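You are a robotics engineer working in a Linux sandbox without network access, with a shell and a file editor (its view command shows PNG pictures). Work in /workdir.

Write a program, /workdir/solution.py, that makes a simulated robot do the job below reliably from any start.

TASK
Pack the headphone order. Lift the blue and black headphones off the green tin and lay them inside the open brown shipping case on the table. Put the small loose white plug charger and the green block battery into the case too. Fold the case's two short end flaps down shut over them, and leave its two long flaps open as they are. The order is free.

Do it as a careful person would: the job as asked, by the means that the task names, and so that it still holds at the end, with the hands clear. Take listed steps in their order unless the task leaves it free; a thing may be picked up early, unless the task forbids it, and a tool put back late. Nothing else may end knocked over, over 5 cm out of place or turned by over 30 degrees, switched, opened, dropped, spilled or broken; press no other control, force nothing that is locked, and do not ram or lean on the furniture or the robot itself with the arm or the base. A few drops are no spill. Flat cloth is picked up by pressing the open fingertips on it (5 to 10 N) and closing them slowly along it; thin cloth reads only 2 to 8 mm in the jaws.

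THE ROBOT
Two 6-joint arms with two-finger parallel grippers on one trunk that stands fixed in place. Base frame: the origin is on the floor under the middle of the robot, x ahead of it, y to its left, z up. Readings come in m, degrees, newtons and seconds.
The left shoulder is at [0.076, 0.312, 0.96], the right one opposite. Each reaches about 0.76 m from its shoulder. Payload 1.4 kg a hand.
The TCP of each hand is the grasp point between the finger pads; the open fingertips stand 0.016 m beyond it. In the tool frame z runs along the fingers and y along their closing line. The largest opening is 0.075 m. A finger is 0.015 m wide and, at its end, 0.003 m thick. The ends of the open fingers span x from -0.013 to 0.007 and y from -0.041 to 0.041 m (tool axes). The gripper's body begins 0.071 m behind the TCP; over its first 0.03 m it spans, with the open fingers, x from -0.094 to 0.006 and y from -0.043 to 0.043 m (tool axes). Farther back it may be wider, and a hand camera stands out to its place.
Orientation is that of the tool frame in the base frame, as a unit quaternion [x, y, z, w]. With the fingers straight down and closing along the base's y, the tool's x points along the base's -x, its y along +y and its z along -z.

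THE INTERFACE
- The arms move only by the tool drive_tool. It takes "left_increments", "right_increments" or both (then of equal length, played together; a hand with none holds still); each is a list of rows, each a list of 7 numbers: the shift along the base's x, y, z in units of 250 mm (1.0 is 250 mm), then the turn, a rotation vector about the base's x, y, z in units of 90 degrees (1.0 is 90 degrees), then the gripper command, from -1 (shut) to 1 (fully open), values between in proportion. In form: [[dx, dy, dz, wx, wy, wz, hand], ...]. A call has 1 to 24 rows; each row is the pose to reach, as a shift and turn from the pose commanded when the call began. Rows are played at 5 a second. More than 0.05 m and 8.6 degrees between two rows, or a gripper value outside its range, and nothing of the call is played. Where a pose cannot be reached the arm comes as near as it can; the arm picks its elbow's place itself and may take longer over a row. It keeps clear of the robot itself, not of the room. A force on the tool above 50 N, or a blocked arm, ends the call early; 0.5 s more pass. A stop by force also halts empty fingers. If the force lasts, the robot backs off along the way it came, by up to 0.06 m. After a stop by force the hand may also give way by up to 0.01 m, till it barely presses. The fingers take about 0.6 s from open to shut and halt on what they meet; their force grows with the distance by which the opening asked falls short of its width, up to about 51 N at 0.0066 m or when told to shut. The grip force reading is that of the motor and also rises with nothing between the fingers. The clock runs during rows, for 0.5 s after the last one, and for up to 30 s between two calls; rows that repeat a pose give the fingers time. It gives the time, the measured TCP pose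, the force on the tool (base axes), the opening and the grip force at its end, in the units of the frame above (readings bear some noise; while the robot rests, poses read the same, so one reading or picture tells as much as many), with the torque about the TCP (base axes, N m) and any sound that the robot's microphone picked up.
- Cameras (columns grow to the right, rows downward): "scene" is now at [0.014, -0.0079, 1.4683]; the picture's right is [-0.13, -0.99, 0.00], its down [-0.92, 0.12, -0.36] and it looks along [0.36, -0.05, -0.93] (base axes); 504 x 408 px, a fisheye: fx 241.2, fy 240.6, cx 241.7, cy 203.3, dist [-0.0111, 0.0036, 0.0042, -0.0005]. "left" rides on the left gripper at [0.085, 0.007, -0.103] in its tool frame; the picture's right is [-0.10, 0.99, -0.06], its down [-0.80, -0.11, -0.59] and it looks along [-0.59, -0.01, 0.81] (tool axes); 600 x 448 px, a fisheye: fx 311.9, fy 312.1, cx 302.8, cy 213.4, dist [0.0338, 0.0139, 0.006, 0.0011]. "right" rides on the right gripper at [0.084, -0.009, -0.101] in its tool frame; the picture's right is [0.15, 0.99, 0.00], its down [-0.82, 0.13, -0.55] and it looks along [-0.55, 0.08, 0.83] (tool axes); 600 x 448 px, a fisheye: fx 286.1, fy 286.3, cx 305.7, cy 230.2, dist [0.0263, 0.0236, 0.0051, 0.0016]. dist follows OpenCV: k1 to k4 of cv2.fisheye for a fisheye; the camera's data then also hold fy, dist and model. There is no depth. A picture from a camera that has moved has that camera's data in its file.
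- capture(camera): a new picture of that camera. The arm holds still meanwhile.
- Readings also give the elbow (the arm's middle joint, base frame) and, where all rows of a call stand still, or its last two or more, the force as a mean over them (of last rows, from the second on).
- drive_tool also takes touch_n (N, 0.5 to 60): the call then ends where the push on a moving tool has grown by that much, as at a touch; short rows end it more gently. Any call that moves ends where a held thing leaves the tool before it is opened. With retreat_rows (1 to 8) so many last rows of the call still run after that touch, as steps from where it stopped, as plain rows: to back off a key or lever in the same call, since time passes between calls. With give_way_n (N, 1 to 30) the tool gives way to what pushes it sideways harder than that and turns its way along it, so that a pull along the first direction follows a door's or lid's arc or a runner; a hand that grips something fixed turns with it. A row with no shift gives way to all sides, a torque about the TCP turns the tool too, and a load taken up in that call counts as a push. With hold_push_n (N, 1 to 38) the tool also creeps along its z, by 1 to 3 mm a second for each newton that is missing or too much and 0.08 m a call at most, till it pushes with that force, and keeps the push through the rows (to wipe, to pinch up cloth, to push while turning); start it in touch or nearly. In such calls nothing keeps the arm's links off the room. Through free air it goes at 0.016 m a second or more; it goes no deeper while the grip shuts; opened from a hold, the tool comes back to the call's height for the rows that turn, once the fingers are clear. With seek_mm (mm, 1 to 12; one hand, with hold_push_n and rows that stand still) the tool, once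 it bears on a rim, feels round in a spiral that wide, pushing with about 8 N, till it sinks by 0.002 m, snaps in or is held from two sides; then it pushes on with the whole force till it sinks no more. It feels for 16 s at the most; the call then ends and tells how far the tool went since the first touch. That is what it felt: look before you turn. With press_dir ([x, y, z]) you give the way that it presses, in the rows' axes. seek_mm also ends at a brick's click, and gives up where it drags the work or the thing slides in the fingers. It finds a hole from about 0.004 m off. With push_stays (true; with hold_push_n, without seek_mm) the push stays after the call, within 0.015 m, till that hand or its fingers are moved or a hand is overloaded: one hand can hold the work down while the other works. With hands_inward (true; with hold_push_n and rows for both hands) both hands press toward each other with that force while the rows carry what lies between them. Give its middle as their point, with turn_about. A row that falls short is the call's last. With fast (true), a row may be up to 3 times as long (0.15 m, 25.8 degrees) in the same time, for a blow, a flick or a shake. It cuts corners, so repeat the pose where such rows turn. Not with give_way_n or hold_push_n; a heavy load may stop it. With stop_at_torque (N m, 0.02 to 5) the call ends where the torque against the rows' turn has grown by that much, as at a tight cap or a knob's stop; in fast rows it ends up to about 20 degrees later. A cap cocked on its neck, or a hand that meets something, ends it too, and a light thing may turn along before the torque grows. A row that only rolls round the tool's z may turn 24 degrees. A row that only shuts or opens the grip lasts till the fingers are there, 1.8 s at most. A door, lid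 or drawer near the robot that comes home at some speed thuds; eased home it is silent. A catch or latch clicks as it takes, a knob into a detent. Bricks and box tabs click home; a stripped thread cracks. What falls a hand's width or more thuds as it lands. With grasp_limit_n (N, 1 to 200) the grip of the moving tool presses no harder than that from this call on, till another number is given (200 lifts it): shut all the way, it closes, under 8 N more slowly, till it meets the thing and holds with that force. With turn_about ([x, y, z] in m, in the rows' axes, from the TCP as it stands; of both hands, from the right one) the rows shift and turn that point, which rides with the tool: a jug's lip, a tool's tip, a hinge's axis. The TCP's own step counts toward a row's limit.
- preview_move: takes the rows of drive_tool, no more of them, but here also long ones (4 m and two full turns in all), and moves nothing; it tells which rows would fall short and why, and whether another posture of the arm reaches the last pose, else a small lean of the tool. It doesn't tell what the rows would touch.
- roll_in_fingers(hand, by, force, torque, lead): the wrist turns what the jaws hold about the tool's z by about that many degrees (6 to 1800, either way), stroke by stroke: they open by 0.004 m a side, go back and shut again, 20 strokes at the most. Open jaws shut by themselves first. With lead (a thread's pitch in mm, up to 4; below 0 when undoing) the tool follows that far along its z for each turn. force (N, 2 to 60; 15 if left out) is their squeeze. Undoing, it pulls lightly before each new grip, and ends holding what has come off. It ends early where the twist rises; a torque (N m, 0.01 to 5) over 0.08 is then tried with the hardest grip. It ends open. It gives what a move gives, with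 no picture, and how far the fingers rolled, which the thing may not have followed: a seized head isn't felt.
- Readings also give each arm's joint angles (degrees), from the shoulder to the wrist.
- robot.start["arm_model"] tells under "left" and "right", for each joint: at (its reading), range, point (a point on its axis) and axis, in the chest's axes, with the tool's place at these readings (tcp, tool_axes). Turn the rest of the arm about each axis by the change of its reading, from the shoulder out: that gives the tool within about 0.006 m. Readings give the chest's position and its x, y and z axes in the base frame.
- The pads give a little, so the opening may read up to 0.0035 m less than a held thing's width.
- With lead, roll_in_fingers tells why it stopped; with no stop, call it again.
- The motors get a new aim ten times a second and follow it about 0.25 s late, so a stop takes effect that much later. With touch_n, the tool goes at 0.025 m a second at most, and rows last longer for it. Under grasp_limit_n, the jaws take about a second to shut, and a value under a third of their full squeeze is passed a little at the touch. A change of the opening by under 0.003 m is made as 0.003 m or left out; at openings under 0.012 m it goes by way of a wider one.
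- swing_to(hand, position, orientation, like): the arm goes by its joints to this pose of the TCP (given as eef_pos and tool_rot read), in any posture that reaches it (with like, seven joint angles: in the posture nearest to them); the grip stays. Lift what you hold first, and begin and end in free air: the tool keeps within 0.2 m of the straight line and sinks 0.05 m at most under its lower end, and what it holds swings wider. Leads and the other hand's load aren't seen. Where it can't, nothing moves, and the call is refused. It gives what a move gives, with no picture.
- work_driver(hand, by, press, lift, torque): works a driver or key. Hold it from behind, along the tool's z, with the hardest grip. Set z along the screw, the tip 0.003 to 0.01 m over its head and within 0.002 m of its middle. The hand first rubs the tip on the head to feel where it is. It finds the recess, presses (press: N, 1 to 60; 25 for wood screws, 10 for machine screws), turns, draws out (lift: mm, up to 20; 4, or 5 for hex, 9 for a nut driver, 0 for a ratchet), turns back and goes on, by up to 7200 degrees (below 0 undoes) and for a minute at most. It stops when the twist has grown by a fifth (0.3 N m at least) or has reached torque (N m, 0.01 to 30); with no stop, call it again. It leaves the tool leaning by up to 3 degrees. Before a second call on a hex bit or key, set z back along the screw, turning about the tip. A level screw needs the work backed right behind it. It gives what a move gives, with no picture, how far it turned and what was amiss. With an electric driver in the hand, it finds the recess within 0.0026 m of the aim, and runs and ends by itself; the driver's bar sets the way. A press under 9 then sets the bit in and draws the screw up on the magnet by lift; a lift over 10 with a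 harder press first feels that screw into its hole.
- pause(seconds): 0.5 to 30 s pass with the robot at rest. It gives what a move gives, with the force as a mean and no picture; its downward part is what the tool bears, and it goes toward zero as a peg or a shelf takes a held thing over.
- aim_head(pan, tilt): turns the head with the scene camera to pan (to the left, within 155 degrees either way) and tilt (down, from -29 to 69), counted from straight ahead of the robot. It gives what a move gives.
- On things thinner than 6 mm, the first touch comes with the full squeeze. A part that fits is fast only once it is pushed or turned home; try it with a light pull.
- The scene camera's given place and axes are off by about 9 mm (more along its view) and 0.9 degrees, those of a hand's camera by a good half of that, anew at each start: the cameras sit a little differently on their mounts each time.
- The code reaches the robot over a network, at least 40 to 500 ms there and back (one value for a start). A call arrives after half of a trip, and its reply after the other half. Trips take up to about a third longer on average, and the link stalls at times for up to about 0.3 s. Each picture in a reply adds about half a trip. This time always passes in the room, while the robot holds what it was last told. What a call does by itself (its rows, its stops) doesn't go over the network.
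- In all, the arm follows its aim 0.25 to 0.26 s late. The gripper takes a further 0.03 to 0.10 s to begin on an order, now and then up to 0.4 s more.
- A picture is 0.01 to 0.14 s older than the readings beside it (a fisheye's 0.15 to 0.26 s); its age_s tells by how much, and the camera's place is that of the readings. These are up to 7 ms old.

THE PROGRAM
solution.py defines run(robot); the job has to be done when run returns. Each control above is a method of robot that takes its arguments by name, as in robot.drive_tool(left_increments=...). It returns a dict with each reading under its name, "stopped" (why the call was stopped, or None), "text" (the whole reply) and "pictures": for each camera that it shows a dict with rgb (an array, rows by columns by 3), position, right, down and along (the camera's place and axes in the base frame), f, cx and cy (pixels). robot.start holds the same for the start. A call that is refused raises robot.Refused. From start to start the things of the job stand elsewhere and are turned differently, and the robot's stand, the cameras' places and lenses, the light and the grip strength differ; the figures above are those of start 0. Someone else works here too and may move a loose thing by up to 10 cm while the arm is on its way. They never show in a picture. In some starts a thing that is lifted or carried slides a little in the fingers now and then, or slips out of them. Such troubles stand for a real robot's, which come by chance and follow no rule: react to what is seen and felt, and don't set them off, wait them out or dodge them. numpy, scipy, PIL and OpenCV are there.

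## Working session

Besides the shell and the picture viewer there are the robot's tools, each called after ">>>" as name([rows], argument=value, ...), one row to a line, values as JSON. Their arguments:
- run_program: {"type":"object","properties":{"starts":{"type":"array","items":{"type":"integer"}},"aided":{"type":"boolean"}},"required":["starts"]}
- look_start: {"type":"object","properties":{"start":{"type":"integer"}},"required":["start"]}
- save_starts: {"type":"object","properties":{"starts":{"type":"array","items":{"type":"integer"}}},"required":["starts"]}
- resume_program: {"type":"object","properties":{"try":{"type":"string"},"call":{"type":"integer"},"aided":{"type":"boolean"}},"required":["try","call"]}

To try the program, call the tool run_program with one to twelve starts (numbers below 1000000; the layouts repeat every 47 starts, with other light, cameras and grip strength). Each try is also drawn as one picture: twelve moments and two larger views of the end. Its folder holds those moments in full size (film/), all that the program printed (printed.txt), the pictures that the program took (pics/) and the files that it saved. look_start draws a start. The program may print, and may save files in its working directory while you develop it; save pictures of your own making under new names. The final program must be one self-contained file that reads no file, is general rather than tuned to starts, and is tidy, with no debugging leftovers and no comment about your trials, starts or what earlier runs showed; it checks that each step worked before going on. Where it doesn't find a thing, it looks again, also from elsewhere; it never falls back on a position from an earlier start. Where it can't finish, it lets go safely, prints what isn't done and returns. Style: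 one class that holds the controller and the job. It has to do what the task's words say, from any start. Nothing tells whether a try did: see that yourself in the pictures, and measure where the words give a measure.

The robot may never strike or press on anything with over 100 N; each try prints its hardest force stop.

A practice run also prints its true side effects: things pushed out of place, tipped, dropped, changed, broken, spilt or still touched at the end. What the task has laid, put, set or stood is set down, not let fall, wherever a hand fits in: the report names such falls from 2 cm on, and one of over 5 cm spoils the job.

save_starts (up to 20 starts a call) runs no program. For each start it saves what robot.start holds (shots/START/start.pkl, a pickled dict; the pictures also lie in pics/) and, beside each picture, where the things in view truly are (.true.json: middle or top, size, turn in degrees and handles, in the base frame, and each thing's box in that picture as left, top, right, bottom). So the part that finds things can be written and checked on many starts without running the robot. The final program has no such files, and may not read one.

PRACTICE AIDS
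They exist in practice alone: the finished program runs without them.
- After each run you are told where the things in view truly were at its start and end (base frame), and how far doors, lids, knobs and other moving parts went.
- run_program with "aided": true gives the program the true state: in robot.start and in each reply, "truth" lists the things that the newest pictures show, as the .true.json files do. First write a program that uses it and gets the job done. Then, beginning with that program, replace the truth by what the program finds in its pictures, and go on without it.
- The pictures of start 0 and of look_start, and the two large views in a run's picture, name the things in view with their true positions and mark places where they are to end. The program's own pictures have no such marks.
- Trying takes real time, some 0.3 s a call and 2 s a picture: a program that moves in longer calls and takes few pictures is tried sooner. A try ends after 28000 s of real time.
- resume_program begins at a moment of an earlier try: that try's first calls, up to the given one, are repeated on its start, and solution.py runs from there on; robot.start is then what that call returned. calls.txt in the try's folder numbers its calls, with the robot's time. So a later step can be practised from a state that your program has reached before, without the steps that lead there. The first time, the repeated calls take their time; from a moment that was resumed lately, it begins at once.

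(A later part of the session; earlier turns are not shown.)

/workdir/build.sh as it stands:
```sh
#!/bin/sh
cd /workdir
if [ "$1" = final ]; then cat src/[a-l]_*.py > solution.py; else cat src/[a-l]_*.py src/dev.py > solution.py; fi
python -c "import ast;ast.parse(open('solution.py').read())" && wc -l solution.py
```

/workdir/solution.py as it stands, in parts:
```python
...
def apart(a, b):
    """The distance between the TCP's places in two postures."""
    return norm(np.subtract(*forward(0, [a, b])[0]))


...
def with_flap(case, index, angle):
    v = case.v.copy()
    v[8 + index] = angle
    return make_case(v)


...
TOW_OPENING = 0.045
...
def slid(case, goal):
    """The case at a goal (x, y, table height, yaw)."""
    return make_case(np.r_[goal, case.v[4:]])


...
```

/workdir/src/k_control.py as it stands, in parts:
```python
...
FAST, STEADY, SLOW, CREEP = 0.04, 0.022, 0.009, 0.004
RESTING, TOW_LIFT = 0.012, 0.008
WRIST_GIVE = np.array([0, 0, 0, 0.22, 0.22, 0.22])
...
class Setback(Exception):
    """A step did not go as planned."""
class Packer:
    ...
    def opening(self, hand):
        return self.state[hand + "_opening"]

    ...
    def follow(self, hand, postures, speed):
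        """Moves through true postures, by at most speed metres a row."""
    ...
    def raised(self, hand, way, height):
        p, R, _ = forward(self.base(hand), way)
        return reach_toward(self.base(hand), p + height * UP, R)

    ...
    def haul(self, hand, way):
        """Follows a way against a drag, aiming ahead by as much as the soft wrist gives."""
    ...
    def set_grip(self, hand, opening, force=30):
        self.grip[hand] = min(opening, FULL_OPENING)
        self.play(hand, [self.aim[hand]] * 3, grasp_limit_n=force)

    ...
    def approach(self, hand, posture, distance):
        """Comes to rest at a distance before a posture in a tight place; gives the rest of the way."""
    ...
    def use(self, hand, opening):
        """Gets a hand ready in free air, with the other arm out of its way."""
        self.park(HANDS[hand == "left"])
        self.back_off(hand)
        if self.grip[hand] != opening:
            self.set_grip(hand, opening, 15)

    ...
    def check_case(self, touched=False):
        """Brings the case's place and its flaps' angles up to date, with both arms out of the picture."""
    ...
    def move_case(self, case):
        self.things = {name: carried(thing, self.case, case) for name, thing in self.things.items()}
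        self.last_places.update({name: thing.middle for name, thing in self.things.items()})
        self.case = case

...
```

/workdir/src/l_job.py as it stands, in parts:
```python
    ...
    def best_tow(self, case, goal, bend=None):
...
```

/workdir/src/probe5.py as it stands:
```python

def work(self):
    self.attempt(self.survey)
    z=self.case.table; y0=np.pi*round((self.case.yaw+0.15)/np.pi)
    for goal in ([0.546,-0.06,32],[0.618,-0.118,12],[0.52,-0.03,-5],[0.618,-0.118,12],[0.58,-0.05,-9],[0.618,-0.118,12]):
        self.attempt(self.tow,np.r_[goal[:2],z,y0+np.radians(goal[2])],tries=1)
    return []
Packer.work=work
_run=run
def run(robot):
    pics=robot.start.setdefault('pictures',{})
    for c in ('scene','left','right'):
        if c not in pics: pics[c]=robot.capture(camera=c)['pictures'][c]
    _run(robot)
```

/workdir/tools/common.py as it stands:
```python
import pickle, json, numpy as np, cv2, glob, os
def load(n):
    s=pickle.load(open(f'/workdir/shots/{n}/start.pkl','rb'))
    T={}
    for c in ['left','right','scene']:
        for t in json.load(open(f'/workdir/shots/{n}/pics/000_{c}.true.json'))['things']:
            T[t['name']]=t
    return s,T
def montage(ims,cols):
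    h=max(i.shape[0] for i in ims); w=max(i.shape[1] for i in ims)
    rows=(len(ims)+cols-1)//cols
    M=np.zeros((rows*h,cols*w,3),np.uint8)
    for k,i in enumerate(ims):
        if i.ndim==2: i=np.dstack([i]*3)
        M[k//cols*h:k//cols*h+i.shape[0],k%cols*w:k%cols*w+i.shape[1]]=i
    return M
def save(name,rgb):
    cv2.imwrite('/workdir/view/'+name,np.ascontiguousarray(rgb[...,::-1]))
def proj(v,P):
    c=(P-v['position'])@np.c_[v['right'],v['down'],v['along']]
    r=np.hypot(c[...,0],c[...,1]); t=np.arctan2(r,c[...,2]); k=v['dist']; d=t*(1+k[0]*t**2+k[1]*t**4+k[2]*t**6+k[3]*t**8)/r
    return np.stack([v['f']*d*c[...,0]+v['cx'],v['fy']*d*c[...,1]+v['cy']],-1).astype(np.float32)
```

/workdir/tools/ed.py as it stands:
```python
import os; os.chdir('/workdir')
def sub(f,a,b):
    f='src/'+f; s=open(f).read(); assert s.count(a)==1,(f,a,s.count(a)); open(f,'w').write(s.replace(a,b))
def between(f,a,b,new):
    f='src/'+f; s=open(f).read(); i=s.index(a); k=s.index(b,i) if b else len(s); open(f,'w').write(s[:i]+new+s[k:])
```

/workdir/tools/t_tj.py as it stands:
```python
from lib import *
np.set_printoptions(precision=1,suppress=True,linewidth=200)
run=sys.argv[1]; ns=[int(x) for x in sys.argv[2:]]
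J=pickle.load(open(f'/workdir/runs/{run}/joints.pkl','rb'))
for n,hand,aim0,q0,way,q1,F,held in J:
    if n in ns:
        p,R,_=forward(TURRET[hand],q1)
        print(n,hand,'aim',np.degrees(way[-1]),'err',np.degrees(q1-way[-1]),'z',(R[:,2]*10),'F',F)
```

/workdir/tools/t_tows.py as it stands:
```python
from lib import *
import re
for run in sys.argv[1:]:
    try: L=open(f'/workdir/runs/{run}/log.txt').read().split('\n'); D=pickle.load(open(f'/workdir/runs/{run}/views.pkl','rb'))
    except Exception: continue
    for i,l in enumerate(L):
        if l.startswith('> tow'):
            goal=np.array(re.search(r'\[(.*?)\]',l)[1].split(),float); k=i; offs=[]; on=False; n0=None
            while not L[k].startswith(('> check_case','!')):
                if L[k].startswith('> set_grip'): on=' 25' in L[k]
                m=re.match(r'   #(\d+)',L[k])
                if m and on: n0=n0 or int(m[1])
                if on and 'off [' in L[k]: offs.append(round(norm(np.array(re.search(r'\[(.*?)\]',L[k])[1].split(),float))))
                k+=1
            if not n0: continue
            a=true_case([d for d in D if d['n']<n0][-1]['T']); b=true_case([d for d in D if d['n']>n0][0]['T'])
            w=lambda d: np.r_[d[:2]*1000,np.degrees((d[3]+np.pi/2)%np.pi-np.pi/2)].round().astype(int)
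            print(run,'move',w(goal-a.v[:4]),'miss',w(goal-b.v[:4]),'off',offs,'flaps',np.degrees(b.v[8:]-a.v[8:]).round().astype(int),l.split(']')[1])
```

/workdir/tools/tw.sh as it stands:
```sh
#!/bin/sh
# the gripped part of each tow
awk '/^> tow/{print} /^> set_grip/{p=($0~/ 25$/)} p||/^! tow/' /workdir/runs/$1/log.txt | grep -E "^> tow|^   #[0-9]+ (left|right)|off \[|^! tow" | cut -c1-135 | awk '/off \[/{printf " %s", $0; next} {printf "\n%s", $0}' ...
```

```bash
cd /workdir; (cd tools; python t_tows.py 038_start209); sh tools/tw.sh 038_start209 | cut -d' ' -f2,3,7- | sed -n 18,75p
```

```text
038_start209 move [-36  -4  41] miss [ 2 16  3] off [9, 9, 9, 10, 10, 10, 11, 11, 11, 10, 12, 11, 11, 3] flaps [-10   0   0   0] 
038_start209 move [ 74 -42 -17] miss [ 73 -41 -17] off [11, 13, 17, 19, 22, 26] flaps [-52   0   0   0] 
038_start209 move [-25  47 -34] miss [-25  47 -34] off [7, 6, 4, 2, 3, 2, 2, 3, 3, 2, 4, 3, 2, 4] flaps [0 0 0 0] 
038_start209 move [ 73 -41 -17] miss [ -7 -15  -2] off [8, 10, 10, 8, 7, 9, 12, 11, 13, 12, 10, 11, 11, 6] flaps [20  0  0  2] 
038_start209 move [-45  53 -23] miss [ 7  5 -1] off [9, 9, 9, 10, 9, 11, 10, 10, 11, 10, 9, 9, 9, 2] flaps [1 1 0 0] 
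038_start209 move [ 45 -63  20] miss [ -3 -11  -3] off [10, 14, 14, 17, 16, 19, 5, 6, 13, 18, 25, 10, 7, 2] flaps [2 1 1 1] 
tow [ 0.209]
#64 right [0.382, -0.1666, 0.8717] F [-2.1, -0.8, 0.1] open 0.0022 25.5 
#65 right [0.3822, -0.1669, 0.8727] F [2.8, 0.7, -2.7] open 0.0022 25.3 off [-7. -0. -9.]
#66 right [0.3829, -0.1663, 0.8729] F [0.4, -2.2, 0.7] open 0.0026 25.5 off [-10. 0. -9.]
#67 right [0.3839, -0.1662, 0.8732] F [-5.7, -5.3, 1.8] open 0.0026 26.4 off [-14. -0. -9.]
#68 right [0.3849, -0.1659, 0.8734] F [-10.6, -8.0, 5.5] open 0.0029 28.9 off [-17. -0. -8.]
#69 right [0.3858, -0.1654, 0.8737] F [-14.1, -9.9, 10.5] open 0.0035 26.1 off [-21. -0. -8.]
#70 right [0.3866, -0.1655, 0.8738] F [-16.3, -11.7, 14.7] open 0.0038 27.5 off [-25. -1. -8.]
#71 right [0.3893, -0.1667, 0.8728] F [-25.3, -11.8, 16.7] open 0.0045 24.2 
tow stopped (right hand): the held thing left the tool; the commanded pose is now the measured one
tow [ -0.087]
#81 right [0.3867, -0.168, 0.872] F [-1.9, 0.6, 1.0] open 0.0 44.5 
#82 right [0.3785, -0.1576, 0.8736] F [0.9, -1.3, -3.7] open 0.0 44.4 off [-2. -3. -6.]
#83 right [0.3708, -0.1467, 0.8768] F [-3.5, -2.6, -0.1] open 0.0 44.5 off [-3. -4. -3.]
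#84 right [0.3663, -0.1328, 0.8791] F [-2.3, -2.7, 1.6] open 0.0 44.6 off [-2. -3. -1.]
#85 right [0.3627, -0.1182, 0.8796] F [-1.8, -2.8, 1.3] open 0.0 44.2 off [-0. -2. -1.]
#86 right [0.3571, -0.1061, 0.8802] F [-1.6, -3.0, -0.8] open 0.0 44.4 off [-1. -3. -1.]
#87 right [0.3532, -0.0912, 0.8808] F [-3.5, -5.1, -1.2] open 0.0 44.6 off [-1. -1. -1.]
#88 right [0.3495, -0.0786, 0.8809] F [-1.9, -4.8, 0.1] open 0.0 44.0 off [-1. -2. -1.]
#89 right [0.3466, -0.0646, 0.8839] F [-1.4, -4.5, -0.2] open 0.0 44.0 off [-0. -2. 2.]
#90 right [0.3453, -0.051, 0.8851] F [-2.2, -5.8, 0.0] open 0.0 44.3 off [ 1. -2. 2.]
#91 right [0.343, -0.0375, 0.8847] F [-1.3, -5.0, -0.2] open 0.0 43.8 off [ 1. -2. 1.]
#92 right [0.3406, -0.0244, 0.8854] F [0.7, -0.6, 1.2] open 0.0 44.6 off [ 0. -3. 2.]
#93 right [0.3405, -0.0244, 0.8846] F [-0.9, -3.9, -0.2] open 0.0 44.6 off [ 0. -3. 1.]
#94 right [0.3414, -0.0235, 0.8849] F [-1.4, -3.1, 0.5] open 0.0 44.1 off [ 1. -2. 1.]
#95 right [0.3429, -0.023, 0.885] F [-1.7, -4.4, 0.1] open 0.0 44.5 off [2. 0. 4.]
tow [ 0.209]
#108 left [0.4144, -0.1289, 0.9173] F [2.1, -3.9, 1.2] open 0.0022 24.8 
#109 left [0.4155, -0.1261, 0.9252] F [-5.3, 5.2, -3.0] open 0.0022 24.8 off [-4. 7. 1.]
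#110 left [0.4161, -0.1271, 0.925] F [-10.5, 9.6, -5.0] open 0.0022 25.3 off [-7. 7. 1.]
#111 left [0.4206, -0.1274, 0.9244] F [-9.4, 8.6, -3.3] open 0.0026 25.7 off [-6. 8. -0.]
#112 left [0.4364, -0.1325, 0.927] F [-13.7, 13.3, -4.5] open 0.0026 26.3 off [7. 4. 1.]
#113 left [0.4396, -0.1342, 0.9266] F [-12.2, 10.7, -3.6] open 0.0026 27.2 off [6. 3. 0.]
#114 left [0.4445, -0.1354, 0.9271] F [-7.9, 8.3, -2.3] open 0.0029 27.4 off [8. 3. 1.]
#115 left [0.4527, -0.1384, 0.9287] F [-7.4, 7.3, -2.7] open 0.0029 28.0 off [12. 1. 2.]
#116 left [0.4557, -0.1383, 0.9288] F [-8.1, 8.3, -4.1] open 0.0029 27.6 off [11. 1. 2.]
#117 left [0.4616, -0.1424, 0.9276] F [2.9, -3.4, 1.8] open 0.0026 27.1 off [13. -2. 0.]
#118 left [0.4646, -0.1407, 0.9284] F [-10.0, 8.4, -3.4] open 0.0026 27.5 off [12. -0. 1.]
#119 left [0.4666, -0.1396, 0.928] F [-11.6, 11.8, -3.1] open 0.0029 27.5 off [10. 1. 1.]
#120 left [0.4676, -0.1408, 0.9289] F [-3.8, 3.0, -1.0] open 0.0026 27.2 off [11. -0. 2.]
#121 left [0.4676, -0.1408, 0.9289] F [-3.6, 3.4, -1.4] open 0.0026 26.7 off [11. -0. 2.]
#122 left [0.4699, -0.1355, 0.9265] F [2.8, -3.4, 0.2] open 0.0022 25.3 off [2. 5. 2.]
tow [ -0.157]
#135 right [0.4764, -0.1428, 0.8911] F [-0.4, 0.1, 0.2] open 0.0022 25.3 
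#136 right [0.4721, -0.1342, 0.8931] F [2.2, 1.0, -1.4] open 0.0022 25.0 off [ 1. -0. -9.]
#137 right [0.4642, -0.1236, 0.893] F [-4.3, -3.8, -3.5] open 0.0022 24.6 off [-2. 0. -9.]
#138 right [0.4582, -0.1142, 0.893] F [-0.8, -1.6, -3.8] open 0.0022 25.2 off [-3. -0. -9.]
#139 right [0.453, -0.1056, 0.8934] F [-0.8, -1.0, -1.7] open 0.0022 25.1 off [-3. -1. -9.]
#140 right [0.4474, -0.0959, 0.8941] F [0.3, -1.2, -2.3] open 0.0022 25.4 off [-4. -2. -8.]
#141 right [0.4416, -0.0861, 0.8938] F [-2.9, -3.0, -3.6] open 0.0022 25.6 off [-6. -2. -9.]
#142 right [0.4375, -0.0768, 0.8943] F [-4.2, -3.1, -3.4] open 0.0022 25.4 off [-6. -3. -8.]
#143 right [0.4342, -0.0666, 0.8942] F [-6.2, -5.5, -3.7] open 0.0022 25.1 off [-5. -2. -8.]
#144 right [0.4307, -0.0568, 0.8938] F [-6.5, -5.9, -4.4] open 0.0022 25.2 off [-5. -3. -9.]
#145 right [0.4275, -0.047, 0.8942] F [-6.3, -7.8, -3.1] open 0.0022 24.9 off [-5. -3. -8.]
#146 right [0.4257, -0.0383, 0.8951] F [-7.2, -8.0, -3.8] open 0.0022 25.3 off [-3. -4. -8.]
#147 right [0.4254, -0.0379, 0.8953] F [-1.8, -3.7, -2.9] open 0.0022 24.9 off [-4. -4. -7.]
#148 right [0.4252, -0.0377, 0.8949] F [-0.9, -2.2, -2.3] open 0.0022 25.5 off [-4. -3. -8.]
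#149 right [0.4252, -0.0377, 0.8934] F [-4.6, -3.7, 3.2] open 0.0022 25.3 off [ 0. -0. 2.]
```

```bash
cd /workdir/tools; python t_tj.py 038_start209 64 65 66 67 68 69 70 71 108 110 112 116 120; cd ..; sh tools/tw.sh 038_start209 | cut -d' ' -f2,3,7- | tail -16; cd tools;  python t_tj.py 038_start209 $(seq 162 176)
```

```text
64 right aim [ 10.1  -0.  145.8  -4.8  10.8  75.5] err [ 0.5 -0.8 -0.1  1.5 -0.5  0.4] z [ 5.7  2.9 -7.7] F [-2.1, -0.8, 0.1]
65 right aim [ 10.6  -1.1 144.4  -2.6   9.5  77. ] err [ 0.2  0.1  0.4  1.1  0.2 -0.5] z [ 5.6  2.8 -7.8] F [2.8, 0.7, -2.7]
66 right aim [ 11.2  -0.5 143.9  -3.    7.9  79.3] err [ 0.1 -0.4  0.7  1.8  1.  -1.8] z [ 5.6  2.7 -7.8] F [0.4, -2.2, 0.7]
67 right aim [ 11.7   0.  143.4  -3.7   5.8  81.9] err [-0.1 -1.   0.7  3.4  2.2 -3.2] z [ 5.6  2.6 -7.9] F [-5.7, -5.3, 1.8]
68 right aim [ 12.2   0.6 142.8  -5.3   3.4  84.9] err [ 0.1 -1.7  1.   5.6  3.2 -4.6] z [ 5.6  2.4 -7.9] F [-10.6, -8.0, 5.5]
69 right aim [ 12.7   1.3 142.1  -7.4   0.9  87.8] err [ 0.2 -2.4  1.3  8.5  4.2 -5.7] z [ 5.6  2.2 -8. ] F [-14.1, -9.9, 10.5]
70 right aim [ 13.2   2.  141.4 -10.1  -1.5  90.5] err [ 0.  -3.1  2.  11.5  5.8 -7.1] z [ 5.6  2.1 -8. ] F [-16.3, -11.7, 14.7]
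71 right aim [ 13.7   2.7 140.5 -13.   -4.3  93.3] err [ 0.6 -3.8  2.7 14.4  5.5 -7.6] z [ 5.7  1.7 -8. ] F [-25.3, -11.8, 16.7]
108 left aim [-47.   46.6  57.8  42.2 -13.8   7.6] err [ 0.4  1.1 -2.6  3.  -1.2  0.5] z [ 1.6 -5.5 -8.2] F [2.1, -3.9, 1.2]
110 left aim [-47.5  48.6  52.1  43.7 -11.1  11.6] err [ 0.6  0.6 -1.8  6.1 -2.7 -1.2] z [ 1.6 -5.2 -8.4] F [-10.5, 9.6, -5.0]
112 left aim [-47.9  50.2  48.9  38.8  -7.4  17.7] err [ 0.6  0.8 -1.9  9.6 -2.2 -2.7] z [ 2.5 -5.1 -8.2] F [-13.7, 13.3, -4.5]
116 left aim [-48.3  52.2  45.8  36.3  -6.6  27.1] err [ 0.9  1.5 -3.  11.6 -1.2 -3.4] z [ 2.9 -5.2 -8.1] F [-8.1, 8.3, -4.1]
120 left aim [-48.4  52.3  46.3  34.3  -5.6  33.1] err [ 0.8  1.4 -2.6 10.8 -0.7 -2.9] z [ 3.3 -5.2 -7.9] F [-3.8, 3.0, -1.0]
tow [ 0.209]
#160 right [0.4228, -0.0378, 0.8978] F [-1.6, -0.8, 0.8] open 0.0022 24.9 
#161 right [0.4236, -0.0404, 0.8992] F [4.8, 7.2, 1.4] open 0.0022 24.5 off [-3. 9. -1.]
#162 right [0.4219, -0.0481, 0.8995] F [1.6, 7.4, 3.6] open 0.0026 25.4 off [-8. 12. -1.]
#163 right [0.4223, -0.0617, 0.8986] F [0.2, 5.6, 2.6] open 0.0026 25.9 off [-11. 9. -2.]
#164 right [0.424, -0.0716, 0.8982] F [-1.4, 6.4, 3.0] open 0.0026 26.5 off [-13. 10. -2.]
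#165 right [0.4281, -0.0827, 0.8979] F [-1.4, 6.4, 4.1] open 0.0026 26.3 off [-13. 9. -2.]
#166 right [0.431, -0.0891, 0.898] F [-5.7, 6.0, 3.8] open 0.0026 26.7 off [-14. 13. -2.]
#167 right [0.4462, -0.1112, 0.8969] F [-1.3, 1.0, 2.8] open 0.0026 26.4 off [-3. 2. -3.]
#168 right [0.4509, -0.119, 0.8966] F [-1.1, 5.5, 4.1] open 0.0026 26.0 off [-3. 4. -3.]
#169 right [0.452, -0.1231, 0.8989] F [-3.2, 7.0, 4.6] open 0.0026 25.2 off [-6. 11. -1.]
#170 right [0.4534, -0.1289, 0.9019] F [-8.6, 4.4, 5.5] open 0.0026 26.5 off [-10. 15. 2.]
#171 right [0.4548, -0.1333, 0.904] F [-3.7, 8.1, 7.9] open 0.0029 27.8 off [-13. 21. 4.]
#172 right [0.4777, -0.1578, 0.9001] F [-2.4, -0.1, 1.8] open 0.0026 25.4 off [10. -3. 1.]
#173 right [0.4738, -0.1521, 0.8978] F [2.1, 2.2, 0.8] open 0.0026 24.9 off [ 6. 2. -2.]
#174 right [0.4714, -0.1511, 0.8947] F [2.1, 1.7, 2.3] open 0.0022 24.4 off [-2. 1. 1.]
162 right aim [ 38.3  34.5  77.9  56.2  -3.  -50.1] err [ 1.2  0.6 -1.1  0.4  1.7  3.4] z [ 1.7  1.1 -9.8] F [1.6, 7.4, 3.6]
163 right aim [ 36.8  33.3  79.8  54.8  -3.3 -54.8] err [ 1.2  0.7 -1.1  2.3  3.   3.5] z [ 1.4  1.  -9.8] F [0.2, 5.6, 2.6]
164 right aim [ 35.3  32.3  81.4  52.5  -3.7 -58.5] err [ 1.4  0.5 -0.7  4.   4.2  3.9] z [ 1.4  1.1 -9.8] F [-1.4, 6.4, 3.0]
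165 right aim [ 33.7  31.3  82.8  50.4  -4.1 -62.2] err [ 1.5  0.4 -0.5  5.5  5.   4.1] z [ 1.3  1.1 -9.8] F [-1.4, 6.4, 4.1]
166 right aim [ 32.1  30.6  84.   48.4  -4.2 -65.7] err [ 2.1  0.6 -0.8  7.2  5.6  5.1] z [ 1.3  1.2 -9.8] F [-5.7, 6.0, 3.8]
167 right aim [ 30.4  29.9  85.   46.5  -4.  -69.9] err [0.7 0.2 0.4 7.1 4.9 2.6] z [ 1.5  1.1 -9.8] F [-1.3, 1.0, 2.8]
168 right aim [ 28.8  29.4  85.8  46.1  -2.7 -71.5] err [1.3 0.4 0.3 7.  3.4 1.5] z [ 1.6  1.1 -9.8] F [-1.1, 5.5, 4.1]
169 right aim [ 27.   29.   86.3  46.1  -0.6 -73.7] err [ 1.8  0.1 -0.   7.2  3.3  2.4] z [ 1.5  1.3 -9.8] F [-3.2, 7.0, 4.6]
170 right aim [ 25.3  28.8  86.7  46.    0.6 -77.7] err [ 2.  -0.5  0.   7.6  4.3  4.2] z [ 1.4  1.6 -9.8] F [-8.6, 4.4, 5.5]
171 right aim [ 23.5  28.7  86.8  45.9   0.7 -82.7] err [ 2.5 -0.6 -0.4  8.7  6.   6.5] z [ 1.2  1.9 -9.8] F [-3.7, 8.1, 7.9]
172 right aim [ 23.5  28.7  86.8  45.   -0.8 -84.8] err [0.2 0.1 0.5 6.8 2.8 0.2] z [ 1.8  1.2 -9.8] F [-2.4, -0.1, 1.8]
173 right aim [ 23.5  28.7  86.8  46.3   1.4 -80.2] err [ 0.6  0.1  0.8  4.9  1.9 -0.5] z [ 1.7  1.4 -9.8] F [2.1, 2.2, 0.8]
174 right aim [ 24.1  29.   88.2  50.4   3.3 -80.7] err [ 0.3 -0.1 -0.2  0.8 -0.  -0.2] z [ 1.6  1.4 -9.8] F [2.1, 1.7, 2.3]
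175 right aim [ 24.1  29.   88.2  50.4   3.3 -80.7] err [ 0.2 -0.1 -0.1  0.1 -0.1 -0.1] z [ 1.7  1.4 -9.8] F [0.1, 0.8, 0.2]
176 right aim [ 25.4  23.2  74.4  69.9   2.9 -79.6] err [-0.1  0.7  0.1  0.   0.3 -0.3] z [ 1.6  1.4 -9.8] F [-2.5, -1.9, -3.2]
```

```bash
cd /workdir; grep -n "^def " src/c_case.py; sed -n '/^def scan_flaps/,/^def [a-z_]*(/p' src/c_case.py; grep -n -A14 "^! tow" runs/038_start209/log.txt | cut -c1-200 | head -40; cat tools/lib.py | head -30
```

```text
9:def ramp(x, low, high):
13:def sample(image, pixels):
22:def fill_hull(mask, pixels, value=1):
27:def disc(radius):
31:def free_sight(lens, mount=None, opening=FULL_OPENING, margin=8):
43:def colour_cast(rgb):
51:def develop(view, cast):
60:def solve(residuals, x, scale, rounds=2):
73:def edge_frames(view, points, directions):
80:def profiles(image, pixels, tangent, normal, offsets, width=2.0):
86:def peaks(score, offsets):
99:def find_fingertips(mount, pictures):
116:def case_edges(case, count=12):
130:def visible_edges(view, case, count=12):
145:def match_case(view, case, reach):
167:def edge_misfit(view, points, match):
171:def shifted(view, d):
176:def agreement(match):
181:def carton_misfit(v):
186:def fit_case(views, case, freedom, reaches):
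201:def search_case(view, known=None):
224:def case_at_height(case, eye, table):
230:def place_by_case(view, case, shift, angle):
247:def place_view(view, calibration):
259:def past_boxes(view, boxes, margin=3):
273:def level_grid(middle, reach, height, step):
278:def table_print(view, case):
289:def match_print(a, b, print_a, print_b):
305:def print_misfit(a, b, ray_a, ray_b, table):
314:def adjust(views, links, tips, case, calibration):
343:def with_flap(case, index, angle):
349:def within(case, points, margin=0.0):
354:def sheet_depth(eye, ray, box):
362:def flap_misfits(view, case, index, angles):
388:def scan_flaps(views, case, lowest=-90):
def scan_flaps(views, case, lowest=-90):
    """The case with each short flap at the angle, from the lowest in degrees on, that suits the views best."""
    angles = np.radians(np.arange(lowest - 3, 66, 3))
    for index in (0, 2):
        misfits = sum(flap_misfits(view, case, index, angles) for view in views)
        case = with_flap(case, index, peaks(-misfits[None], angles)[0][0])
    return case
162:! tow stopped in row 4 (right hand): the held thing left the tool; the commanded pose is now the measured one
163-> tow [ 0.52  -0.03   0.729 -0.087]
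164-> best_tow {v=[ 0.547 -0.074  0.729  0.506  0.277  0.222  0.102  0.111  0.229  0.793  0.741  0.858]} [ 0.52  -0.03   0.729 -0.087] None
165-< best_tow {hand=right index=2 cost=0.009} 0.3s
166-   #74 right 12 t 582.1 [0.4507, -0.1408, 0.9467] F [-3.6, -1.5, -4.2] open 0.0445 0.1  
167-      off [-2. -1. -2.]
168-> approach right [ 0.426 -0.066  2.589 -0.113  0.184 -1.631] 0.050
169-> travel right [ 0.321 -0.608  2.599  0.436  0.253 -1.712]
170-   #75 right 24 t 587.6 [0.3367, -0.2163, 0.9547] F [-1.5, -0.9, -1.1] open 0.0445 0.2  
171-   #76 right 2 t 588.7 [0.3247, -0.2134, 0.9465] F [1.5, 0.8, -0.9] open 0.0445 0.0  
172-      off [2. 1. 3.]
173-> case_has_moved
174-> photograph scene
175-   #78 capture scene
176-< case_has_moved False 0.1s
import sys,os,time; sys.path.insert(0,'/workdir/tools')
os.environ['OPENBLAS_NUM_THREADS']='1'
from common import *
for f in sorted(glob.glob('/workdir/src/[a-j]_*.py'))+['/workdir/src/probe_base.py']:
    exec(compile(open(f).read(),f,'exec'))
np.set_printoptions(precision=3,suppress=True,linewidth=200,legacy='1.25')
def getviews(run):
    V,T=pickle.load(open(f'/workdir/runs/{run}/views.pkl','rb')); out=[]
    for v in V:
        w=read_picture(v); w.camera=v['cam']; w.tag=v['tag']; w.st=v['st']
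        if w.camera!='scene':
            w.tcp=np.array(w.st[w.camera+'_eef_pos']); w.tool=Rotation.from_quat(w.st[w.camera+'_tool_rot']).as_matrix()
            w.opening=w.st[w.camera+'_opening']
        out.append(w)
    return out,T
def prep(V):
    for cam in set(v.camera for v in V):
        vs=[v for v in V if v.camera==cam]; cs=np.array([colour_cast(v.rgb) for v in vs]); w=cs[:,0]-cs[:,2]
        cast=np.median(cs[w<w.min()+0.12],0)
        for v in vs:
            develop(v,cast); v.slack=np.zeros(6); v.read=Rec(lens=v.lens,p=v.p,R=v.R)
            if cam=='scene': v.free=free_sight(v.lens)
            else:
                v.mount=Rec(lens=v.lens,p=v.tool.T@(v.p-v.tcp),R=v.tool.T@v.R); v.free=free_sight(v.lens,v.mount,v.opening,14); v.read=v.mount; v.q=inverse(TURRET[cam],v.tcp,v.tool)[0]
def draw(v,case=None,m=None,k=1):
    im=(v.rgb*(0.6+0.4*v.free[...,None])).astype(np.uint8)
    if k!=1: im=cv2.resize(im,None,fx=k,fy=k,interpolation=cv2.INTER_CUBIC)
    if case is not None:
        i,px,t,n,o,_=visible_edges(v,case)
        for p,oo in zip(px,o): cv2.circle(im,tuple(np.int32(np.round((p+.5)*k-.5))),1,(255,0,0) if oo else (0,0,255),-1)
```

```bash
cd /workdir; sed -n 343,394p src/c_case.py; cat tools/t_flap.py; grep -n "capture scene" runs/038_start209/log.txt | head -20
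```

```text
def with_flap(case, index, angle):
    v = case.v.copy()
    v[8 + index] = angle
    return make_case(v)


def within(case, points, margin=0.0):
    """Whether points lie over the case's floor, by a margin."""
    return (np.abs((points - case.foot) @ case.axes)[..., :2] < case.size[:2] / 2 - margin).all(-1)


def sheet_depth(eye, ray, box):
    """How far along each ray a thin box is met; infinite where it is missed."""
    middle, axes, half = box
    origin, direction, thin = (eye - middle) @ axes, ray @ axes, np.argmin(half)
    depth = -origin[thin] / (direction[:, thin] + 1e-12)
    return np.where((np.abs(origin + depth[:, None] * direction) <= half).all(1) & (depth > 0), depth, np.inf)


def flap_misfits(view, case, index, angles):
    """For each angle of a flap, how badly the picture parts into evenly shaded brown faces and background."""
    flaps = [with_flap(case, index, angle).flaps[index] for angle in angles]
    sweep = np.array([f.hinge + 1.2 * (side * f.half * f.side + part * f.length * f.up)
                      for f in flaps for side in (-1, 0, 1) for part in (-0.3, 1)])
    region = fill_hull(np.zeros(view.free.shape, np.uint8), project(view, sweep)) * view.free
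    rows, cols = np.nonzero(region)
    chosen = np.random.default_rng(0).permutation(len(rows))[:8000]
    rows, cols = rows[chosen], cols[chosen]
    ray, brown, shade = rays(view, np.c_[cols, rows]), view.brown[rows, cols], np.log(view.grey[rows, cols])
    floor = case.foot, case.axes, np.r_[case.size[:2] / 2, CARD]
    sheets = case_boxes(case, index) + [floor]
    depths = np.array([np.full(len(ray), 9.0)] + [sheet_depth(view.p, ray, sheet) for sheet in sheets])
    terms, misfits = np.c_[cols / 100, rows / 100, np.ones(len(ray))], []
    for flap in flaps:
        on_flap = sheet_depth(view.p, ray, flap_box(flap)) < depths.min(0)
        faces = np.where(on_flap, len(depths), depths.argmin(0))
        misfit = brown[faces == 0].sum() + (1 - brown[on_flap]).sum()
        for face in range(1, len(depths) + 1):
            A, b, weight = terms[faces == face], shade[faces == face], brown[faces == face]
            plane = np.linalg.solve((A.T * weight) @ A + np.diag([2.0, 2.0, 1e-6]), (A.T * weight) @ b)
            misfit += weight @ np.minimum(np.abs(A @ plane - b) / 0.25, 1)
        misfits.append(misfit)
    return np.array(misfits)


def scan_flaps(views, case, lowest=-90):
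    """The case with each short flap at the angle, from the lowest in degrees on, that suits the views best."""
    angles = np.radians(np.arange(lowest - 3, 66, 3))
    for index in (0, 2):
        misfits = sum(flap_misfits(view, case, index, angles) for view in views)
        case = with_flap(case, index, peaks(-misfits[None], angles)[0][0])
    return case
from lib import *
for n in map(int,sys.argv[1:]):
    s,T=load(n); case=true_case(T); th=true_things(T); tin=tin_box(th['headphones']); o=f'{n:2d}'; t0=time.time()
    i=max((0,2),key=lambda i:case.flaps[i].hinge[0]); o+=' %3d'%np.degrees(case.flaps[i].angle)
    for d in (0,0.02,0.04,0.06,0.08,0.10):
        c=moved_case(case,-d*case.flaps[i].out)
        boxes=case_boxes(c,i)+TRUNK[:1]+[tin,table_box(case.table+0.03)]
        c2=with_flap(c,2-i,SHUT); boxes2=case_boxes(c2,i)+TRUNK[:1]+[tin,table_box(case.table+0.03)]
        ps={h:first_push(TURRET[h],c2,i,boxes2)[1] for h in HANDS}; h=min(ps,key=ps.get); p=plan_stroke(TURRET[h],c2,i,boxes2)
        o+=' | %.2f %s %4.1f (%.1f) %4.1f'%(d,h[0],p.costs[0],first_push(TURRET[h],c,i,boxes)[1],p.costs.max())
        if p.costs[0]<1.5: break
    if d or p.costs.max()>1.5: print(o,'%.1fs'%(time.time()-t0),flush=True)
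13:   #6 capture scene
63:   #33 capture scene
118:   #57 capture scene
128:   #60 capture scene
175:   #78 capture scene
227:   #100 capture scene
240:   #105 capture scene
293:   #128 capture scene
303:   #131 capture scene
357:   #154 capture scene
367:   #157 capture scene
419:   #179 capture scene
```

```bash
cd /workdir; sed -n 152,163p runs/038_start209/log.txt | cut -c1-260
```

```text
      off [-21.  -0.  -8.]
   #70 right 2 t 573.7 [0.3866, -0.1655, 0.8738] F [-16.3, -11.7, 14.7] open 0.0038 27.5  
      off [-25.  -1.  -8.]
   #71 right 3 t 575.5 [0.3893, -0.1667, 0.8728] F [-25.3, -11.8, 16.7] open 0.0045 24.2  
! haul the right arm fell short
> set_grip right 0.045
   #72 right 3 t 577.0 [0.4289, -0.1671, 0.8882] F [-4.4, -0.6, 1.9] open 0.0454 4.6  
> check_case
   #73 right 16 t 578.7 [0.4258, -0.167, 0.8866] F [-0.6, -0.2, -1.1] open 0.0445 0.0 stopped in row 4 (right hand): the held thing left the tool; the commanded pose is now the measured one ['stopped in row 4 (right hand): the held thing left the tool; the com
! check_case stopped in row 4 (right hand): the held thing left the tool; the commanded pose is now the measured one
! tow stopped in row 4 (right hand): the held thing left the tool; the commanded pose is now the measured one
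> tow [ 0.52  -0.03   0.729 -0.087]
```

```bash
cd /workdir; python - <<'E'
exec(open('/workdir/tools/ed.py').read())
between('k_control.py','    def haul(self, hand, way):','    def set_grip(self','''    def haul(self, hand, way):
        """Follows a way against a drag, and then eases the arm.

        The aim runs ahead by as much as the soft wrist gives. It waits for a hand that lags, since the
        stiff joints would else press what is hauled onto the table, where it sticks.
        """
        in_free_air, ahead = self.trim[hand], 0
        try:
            for posture in np.vstack([self.raised(hand, way[1:], TOW_LIFT), way[-1], way[-1]]):
                for _ in range(4):
                    self.trim[hand] = in_free_air + ahead
                    self.follow(hand, [posture], SLOW)
                    ahead = np.clip(ahead + 0.8 * (posture - self.posture(hand)), -WRIST_GIVE, WRIST_GIVE)
                    if apart(posture, self.posture(hand)) < TOW_LIFT + 0.005:
                        break
        finally:
            self.trim[hand] = in_free_air
            self.follow(hand, [self.posture(hand)], CREEP)

''')
between('l_job.py','''        """Takes the case by a short flap and slides it''','    def bring_within_reach','''        """Takes the case by a short flap and slides it to a goal; a flap given as bend is turned in on the way."""
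        plan = self.best_tow(self.case, goal, bend)
        if plan.cost > 4:
            raise Setback("no hand can take the case by its flap")
        hand = plan.hand
        self.use(hand, TOW_OPENING)
        self.follow(hand, self.approach(hand, plan.way[0], 0.05), SLOW)
        self.set_grip(hand, 0.0, 25)
        try:
            if self.opening(hand) < 0.0008:
                raise Setback("the fingers missed the flap")
            self.haul(hand, plan.way)
            self.move_case(with_flap(slid(self.case, goal), plan.index, plan.angle))
        finally:
            self.set_grip(hand, TOW_OPENING)
            self.check_case(touched=True)

''')
E
sed -n '/    def haul/,/    def obstacles/p' src/k_control.py; sed -n 14,36p src/l_job.py; cat runs/0[12]*/log.txt runs/03*/log.txt 2>/dev/null | grep -A1 "set_grip .* 25$" | grep -o "open [0-9.]*" | sort | uniq -c;  ./build.sh; cat src/probe5.py >> solution.py
```

```text
    def haul(self, hand, way):
        """Follows a way against a drag, and then eases the arm.

        The aim runs ahead by as much as the soft wrist gives. It waits for a hand that lags, since the
        stiff joints would else press what is hauled onto the table, where it sticks.
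        """
        in_free_air, ahead = self.trim[hand], 0
        try:
            for posture in np.vstack([self.raised(hand, way[1:], TOW_LIFT), way[-1], way[-1]]):
                for _ in range(4):
                    self.trim[hand] = in_free_air + ahead
                    self.follow(hand, [posture], SLOW)
                    ahead = np.clip(ahead + 0.8 * (posture - self.posture(hand)), -WRIST_GIVE, WRIST_GIVE)
                    if apart(posture, self.posture(hand)) < TOW_LIFT + 0.005:
                        break
        finally:
            self.trim[hand] = in_free_air
            self.follow(hand, [self.posture(hand)], CREEP)

    def set_grip(self, hand, opening, force=30):
        self.grip[hand] = min(opening, FULL_OPENING)
        self.play(hand, [self.aim[hand]] * 3, grasp_limit_n=force)

    def obstacles(self, case, without=None):

    def tow(self, goal, bend=None):
        """Takes the case by a short flap and slides it to a goal; a flap given as bend is turned in on the way."""
        plan = self.best_tow(self.case, goal, bend)
        if plan.cost > 4:
            raise Setback("no hand can take the case by its flap")
        hand = plan.hand
        self.use(hand, TOW_OPENING)
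        self.follow(hand, self.approach(hand, plan.way[0], 0.05), SLOW)
        self.set_grip(hand, 0.0, 25)
        try:
            if self.opening(hand) < 0.0008:
                raise Setback("the fingers missed the flap")
            self.haul(hand, plan.way)
            self.move_case(with_flap(slid(self.case, goal), plan.index, plan.angle))
        finally:
            self.set_grip(hand, TOW_OPENING)
            self.check_case(touched=True)

    def bring_within_reach(self, cost_at, **choice):
        """Slides the case to where a step costs clearly less; tells whether there is such a place."""
        outside = [box for thing in self.things.values() if not within(self.case, thing.middle) for box in thing.boxes]
        boxes = outside + self.tin + TRUNK + keep_out(self.table)
      1 open 0.0
      2 open 0.002
      2 open 0.0021
     43 open 0.0022
     15 open 0.0023
      7 open 0.0024
      9 open 0.0025
      4 open 0.0026
     34 open 0.0027
      3 open 0.0028
     18 open 0.0029
     14 open 0.003
2169 solution.py
```

>>> resume_program(try="031_start209", call=182, aided=true)

```text
start 209: the program ran to its end; ended at 796 s after 224 calls; force stops 0; side effects: none; picture: runs/039_start209/film.png
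truly, at the start (base frame, m): headphones middle [0.645, 0.224, 0.807], turned -89.0 degrees; case top [0.618, -0.118, 0.729], turned -168.0 degrees; plug charger middle [0.415, -0.267, 0.734], turned 123.0 degrees; empty shipping case middle [0.618, -0.118, 0.775], turned -168.0 degrees; block battery middle [0.398, -0.338, 0.746], turned 171.0 degrees; empty shipping case right flap middle [0.435, -0.158, 0.858], turned to 56.1 degrees (shut -90.0, open 60.0); empty shipping case left flap middle [0.769, -0.084, 0.881], turned to 15.0 degrees (shut -90.0, open 60.0); biscuit tin lid middle [0.644, 0.224, 0.767], turned -89.0 degrees; biscuit tin middle [0.644, 0.224, 0.747], turned -89.0 degrees; empty shipping case front flap middle [0.585, 0.031, 0.871], turned to 45.0 degrees (shut -90.0, open 60.0); empty shipping case back flap middle [0.651, -0.266, 0.87], turned to 45.1 degrees (shut -90.0, open 60.0); music player middle [0.711, 0.492, 0.73], turned -5.0 degrees; black speaker middle [0.813, 0.302, 0.748], turned -80.0 degrees
truly, at the end (base frame, m): headphones middle [0.603, -0.104, 0.762], turned 5.0 degrees; case top [0.606, -0.106, 0.729], turned -166.0 degrees; plug charger middle [0.617, -0.148, 0.74], turned -53.0 degrees; empty shipping case middle [0.606, -0.106, 0.775], turned -166.0 degrees; block battery middle [0.587, -0.067, 0.752], turned 177.0 degrees; empty shipping case right flap middle [0.432, -0.148, 0.868], turned to 43.1 degrees (shut -90.0, open 60.0); empty shipping case left flap middle [0.757, -0.07, 0.881], turned to 15.9 degrees (shut -90.0, open 60.0)
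truly, parts that move: empty shipping case right flap turns from -90 (shut) to 60 (open) degrees: 56.1 at the start, 41.4 to 56.1 on the way, 43.1 at the end; empty shipping case left flap turns from -90 (shut) to 60 (open) degrees: 15 at the start, 15 to 15.9 on the way, 15.9 at the end; empty shipping case front flap turns from -90 (shut) to 60 (open) degrees: 45 at the start, 44.9 to 48.6 on the way, 48.6 at the end; empty shipping case back flap turns from -90 (shut) to 60 (open) degrees: 45.1 at the start, 45.1 to 50.7 on the way, 50.7 at the end
The order is packed and the end flaps are shut.
```

```bash
cd /workdir; (cd tools; python t_tows.py 039_start209); sh tools/tw.sh 039_start209 | cut -d' ' -f2,3,7- | awk '/^tow/{n++} n==2||n==4' | head -60
```

```text
039_start209 move [-36  -4  41] miss [ 0 16  4] off [9, 8, 9, 9, 10, 10, 10, 10, 11, 11, 12, 8, 7, 1] flaps [-8  0  0  0] 
039_start209 move [ 72 -42 -16] miss [  6 -36  -7] off [12, 14, 13, 13, 16, 15, 15, 15, 19, 17, 17, 10, 2, 8, 12, 17, 16, 15, 16, 21, 11, 15, 15, 15, 15, 19, 18, 19, 19, 19, 19, 19, 18, 18, 18, 12, 7] flaps [3 0 0 3] 
039_start209 move [-92  52 -24] miss [-1  6  1] off [7, 8, 8, 8, 5, 4, 4, 4, 3, 4, 3, 3, 2, 0] flaps [0 0 0 0] 
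039_start209 move [ 97 -82  18] miss [ 12 -18  -4] off [16, 16, 14, 14, 6, 9, 12, 11, 11, 11, 12, 12, 22, 12, 13, 13, 13, 13, 11, 11, 2] flaps [-2  0  0  0] 
039_start209 move [-26  50 -25] miss [-4  4 -2] off [8, 9, 11, 9, 8, 9, 8, 7, 9, 9, 9, 7, 7, 1] flaps [0 0 0 0] 
039_start209 move [ 34 -64  19] miss [ 12 -12  -1] off [10, 12, 13, 10, 8, 8, 10, 11, 11, 14, 14, 14, 14, 12, 8, 9, 2] flaps [-1  0  0  0] 
tow [ 0.209]
#64 right [0.3803, -0.1652, 0.8695] F [-1.6, -1.9, 0.5] open 0.0022 25.1 
#65 right [0.3809, -0.1649, 0.871] F [-0.7, -1.6, -2.3] open 0.0022 25.1 off [-8. 2. -9.]
#66 right [0.3817, -0.165, 0.8712] F [-4.8, -3.1, 0.9] open 0.0026 25.3 off [-11. 1. -8.]
#67 right [0.3827, -0.1656, 0.8717] F [1.4, -2.7, 1.8] open 0.0026 25.4 off [-10. 1. -8.]
#68 right [0.3828, -0.1653, 0.8717] F [-3.7, -3.9, 1.7] open 0.0026 26.8 off [-10. 1. -8.]
#69 right [0.3831, -0.1647, 0.8718] F [-7.5, -5.8, 4.5] open 0.0029 27.4 off [-14. 1. -8.]
#70 right [0.3839, -0.1655, 0.8717] F [-8.5, -6.0, 8.4] open 0.0029 28.3 off [-13. 0. -8.]
#71 right [0.3845, -0.1659, 0.8721] F [-11.9, -5.5, 4.8] open 0.0029 28.3 off [-13. -0. -8.]
#72 right [0.3846, -0.1656, 0.8722] F [-9.1, -6.4, 8.0] open 0.0029 28.5 off [-13. 0. -7.]
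#73 right [0.3852, -0.1651, 0.8721] F [-15.8, -9.3, 11.3] open 0.0032 29.5 off [-17. 0. -8.]
#74 right [0.3857, -0.165, 0.8722] F [-12.9, -8.2, 11.9] open 0.0032 23.9 off [-16. 1. -7.]
#75 right [0.386, -0.1655, 0.8723] F [-19.5, -9.4, 10.8] open 0.0035 24.9 off [-16. 0. -7.]
#76 right [0.4098, -0.1625, 0.8853] F [-9.4, -2.3, -1.3] open 0.0026 22.8 off [7. 3. 6.]
#77 right [0.4073, -0.163, 0.8787] F [-7.6, 2.0, -1.2] open 0.0026 22.5 off [ 1. 2. -0.]
#78 right [0.4056, -0.1629, 0.8743] F [0.1, -0.8, -3.3] open 0.0026 22.0 off [-6. 2. -5.]
#79 right [0.4059, -0.161, 0.8741] F [-7.0, -0.4, 1.5] open 0.0026 22.2 off [-10. 3. -5.]
#80 right [0.4063, -0.16, 0.8738] F [-13.8, -1.7, 4.1] open 0.0029 24.4 off [-15. 4. -6.]
#81 right [0.4064, -0.1595, 0.8739] F [-12.3, -1.7, 6.0] open 0.0029 25.1 off [-14. 4. -6.]
#82 right [0.4067, -0.1594, 0.8742] F [-13.3, -1.7, 4.5] open 0.0029 25.2 off [-14. 4. -5.]
#83 right [0.4069, -0.159, 0.8742] F [-9.0, -1.5, 6.7] open 0.0032 26.3 off [-14. 5. -5.]
#84 right [0.4073, -0.1573, 0.873] F [-20.0, -4.3, 7.5] open 0.0032 27.1 off [-19. 6. -7.]
#85 right [0.4203, -0.154, 0.878] F [-7.7, -0.3, -1.1] open 0.0026 23.1 off [-6. 9. -1.]
#86 right [0.4208, -0.1526, 0.878] F [-11.5, -1.8, 3.8] open 0.0026 22.6 off [-11. 10. -1.]
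#87 right [0.4206, -0.1523, 0.8777] F [-8.2, -0.5, 1.7] open 0.0026 22.4 off [-11. 10. -2.]
#88 right [0.4206, -0.1521, 0.8775] F [-8.1, -0.8, 3.0] open 0.0026 22.3 off [-11. 10. -2.]
#89 right [0.4207, -0.1523, 0.8773] F [-9.8, -0.2, 1.7] open 0.0026 22.0 off [-11. 10. -2.]
#90 right [0.4213, -0.1505, 0.8771] F [-11.9, 0.0, 4.6] open 0.0026 22.1 off [-15. 11. -2.]
#91 right [0.422, -0.1507, 0.8772] F [-14.2, -0.5, 5.2] open 0.0026 22.4 off [-14. 11. -2.]
#92 right [0.4223, -0.1503, 0.8771] F [-12.0, -1.0, 4.8] open 0.0026 22.8 off [-14. 12. -2.]
#93 right [0.4227, -0.1496, 0.8768] F [-12.8, -0.2, 5.1] open 0.0026 22.8 off [-14. 12. -3.]
#94 right [0.4236, -0.1494, 0.8762] F [-12.8, 2.2, 12.9] open 0.0026 24.0 off [-13. 13. 5.]
#95 right [0.424, -0.1489, 0.8757] F [-15.8, -0.8, 14.3] open 0.0026 23.5 off [-13. 13. 4.]
#96 right [0.4247, -0.1484, 0.8757] F [-17.1, 0.6, 12.2] open 0.0026 23.4 off [-12. 14. 4.]
#97 right [0.4252, -0.1482, 0.8755] F [-15.6, -0.1, 11.9] open 0.0026 23.7 off [-11. 14. 4.]
#98 right [0.4258, -0.1483, 0.8755] F [-15.6, -1.0, 10.5] open 0.0026 23.7 off [-11. 14. 4.]
#99 right [0.4263, -0.1482, 0.8754] F [-15.3, 0.2, 9.8] open 0.0026 23.7 off [-10. 14. 4.]
#100 right [0.432, -0.152, 0.8759] F [-3.3, 2.6, 2.4] open 0.0026 23.8 off [-5. 10. 5.]
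#101 right [0.4366, -0.1547, 0.8733] F [2.5, -1.0, -3.8] open 0.0026 21.6 off [ 5. -3. -3.]
tow [ 0.209]
#139 right [0.3366, -0.0223, 0.8779] F [-1.3, -0.3, 1.2] open 0.0022 24.7 
#140 right [0.3382, -0.0255, 0.8785] F [-3.4, 6.9, 0.8] open 0.0026 25.0 off [-9. 12. -5.]
#141 right [0.3386, -0.0256, 0.8787] F [-4.6, 6.2, -0.7] open 0.0026 25.4 off [-9. 12. -4.]
#142 right [0.3392, -0.0267, 0.8791] F [-3.5, 4.4, 0.4] open 0.0026 25.5 off [-8. 11. -4.]
#143 right [0.3394, -0.027, 0.8793] F [-4.7, 2.0, -1.3] open 0.0026 25.9 off [-8. 11. -4.]
#144 right [0.3529, -0.0461, 0.8795] F [-0.8, 6.5, -2.2] open 0.0026 25.1 off [-3. 4. -3.]
#145 right [0.3572, -0.0602, 0.8778] F [-0.1, 7.4, -1.1] open 0.0026 24.7 off [-7. 3. -5.]
#146 right [0.3625, -0.072, 0.8776] F [-5.9, 1.0, 0.7] open 0.0026 25.6 off [-10. 3. -5.]
#147 right [0.3725, -0.0832, 0.877] F [-4.5, 4.2, 0.2] open 0.0026 24.6 off [-9. 5. -5.]
#148 right [0.3819, -0.0952, 0.8764] F [-2.9, 6.2, -0.8] open 0.0022 25.0 off [-8. 5. -5.]
#149 right [0.3917, -0.1062, 0.8756] F [-3.3, 5.1, -0.9] open 0.0022 24.6 off [-7. 7. -5.]
#150 right [0.401, -0.1176, 0.875] F [-0.1, 6.8, 0.2] open 0.0022 24.5 off [-7. 8. -6.]
#151 right [0.4103, -0.1293, 0.8744] F [-2.8, 3.2, 1.3] open 0.0022 24.8 off [-7. 8. -6.]
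#152 right [0.4126, -0.1332, 0.8766] F [-7.8, 7.0, 4.2] open 0.0026 25.5 off [-14. 17. -3.]
#153 right [0.4189, -0.1418, 0.8749] F [-2.8, 1.8, 0.2] open 0.0026 24.9 off [-8. 8. -5.]
#154 right [0.4278, -0.1536, 0.8739] F [-2.2, 3.8, 2.2] open 0.0026 25.2 off [-8. 9. -6.]
#155 right [0.4278, -0.1536, 0.874] F [-2.2, 2.9, 0.7] open 0.0026 25.3 off [-8. 9. -6.]
#156 right [0.4278, -0.1536, 0.8739] F [-1.9, 3.3, 1.2] open 0.0026 25.3 off [-8. 9. -6.]
#157 right [0.4279, -0.1537, 0.8738] F [-4.5, 3.8, 0.4] open 0.0026 25.3 off [-8. 8. -6.]
#158 right [0.4278, -0.1539, 0.8732] F [-7.9, 1.7, 7.7] open 0.0026 25.1 off [-8. 8. 2.]
```

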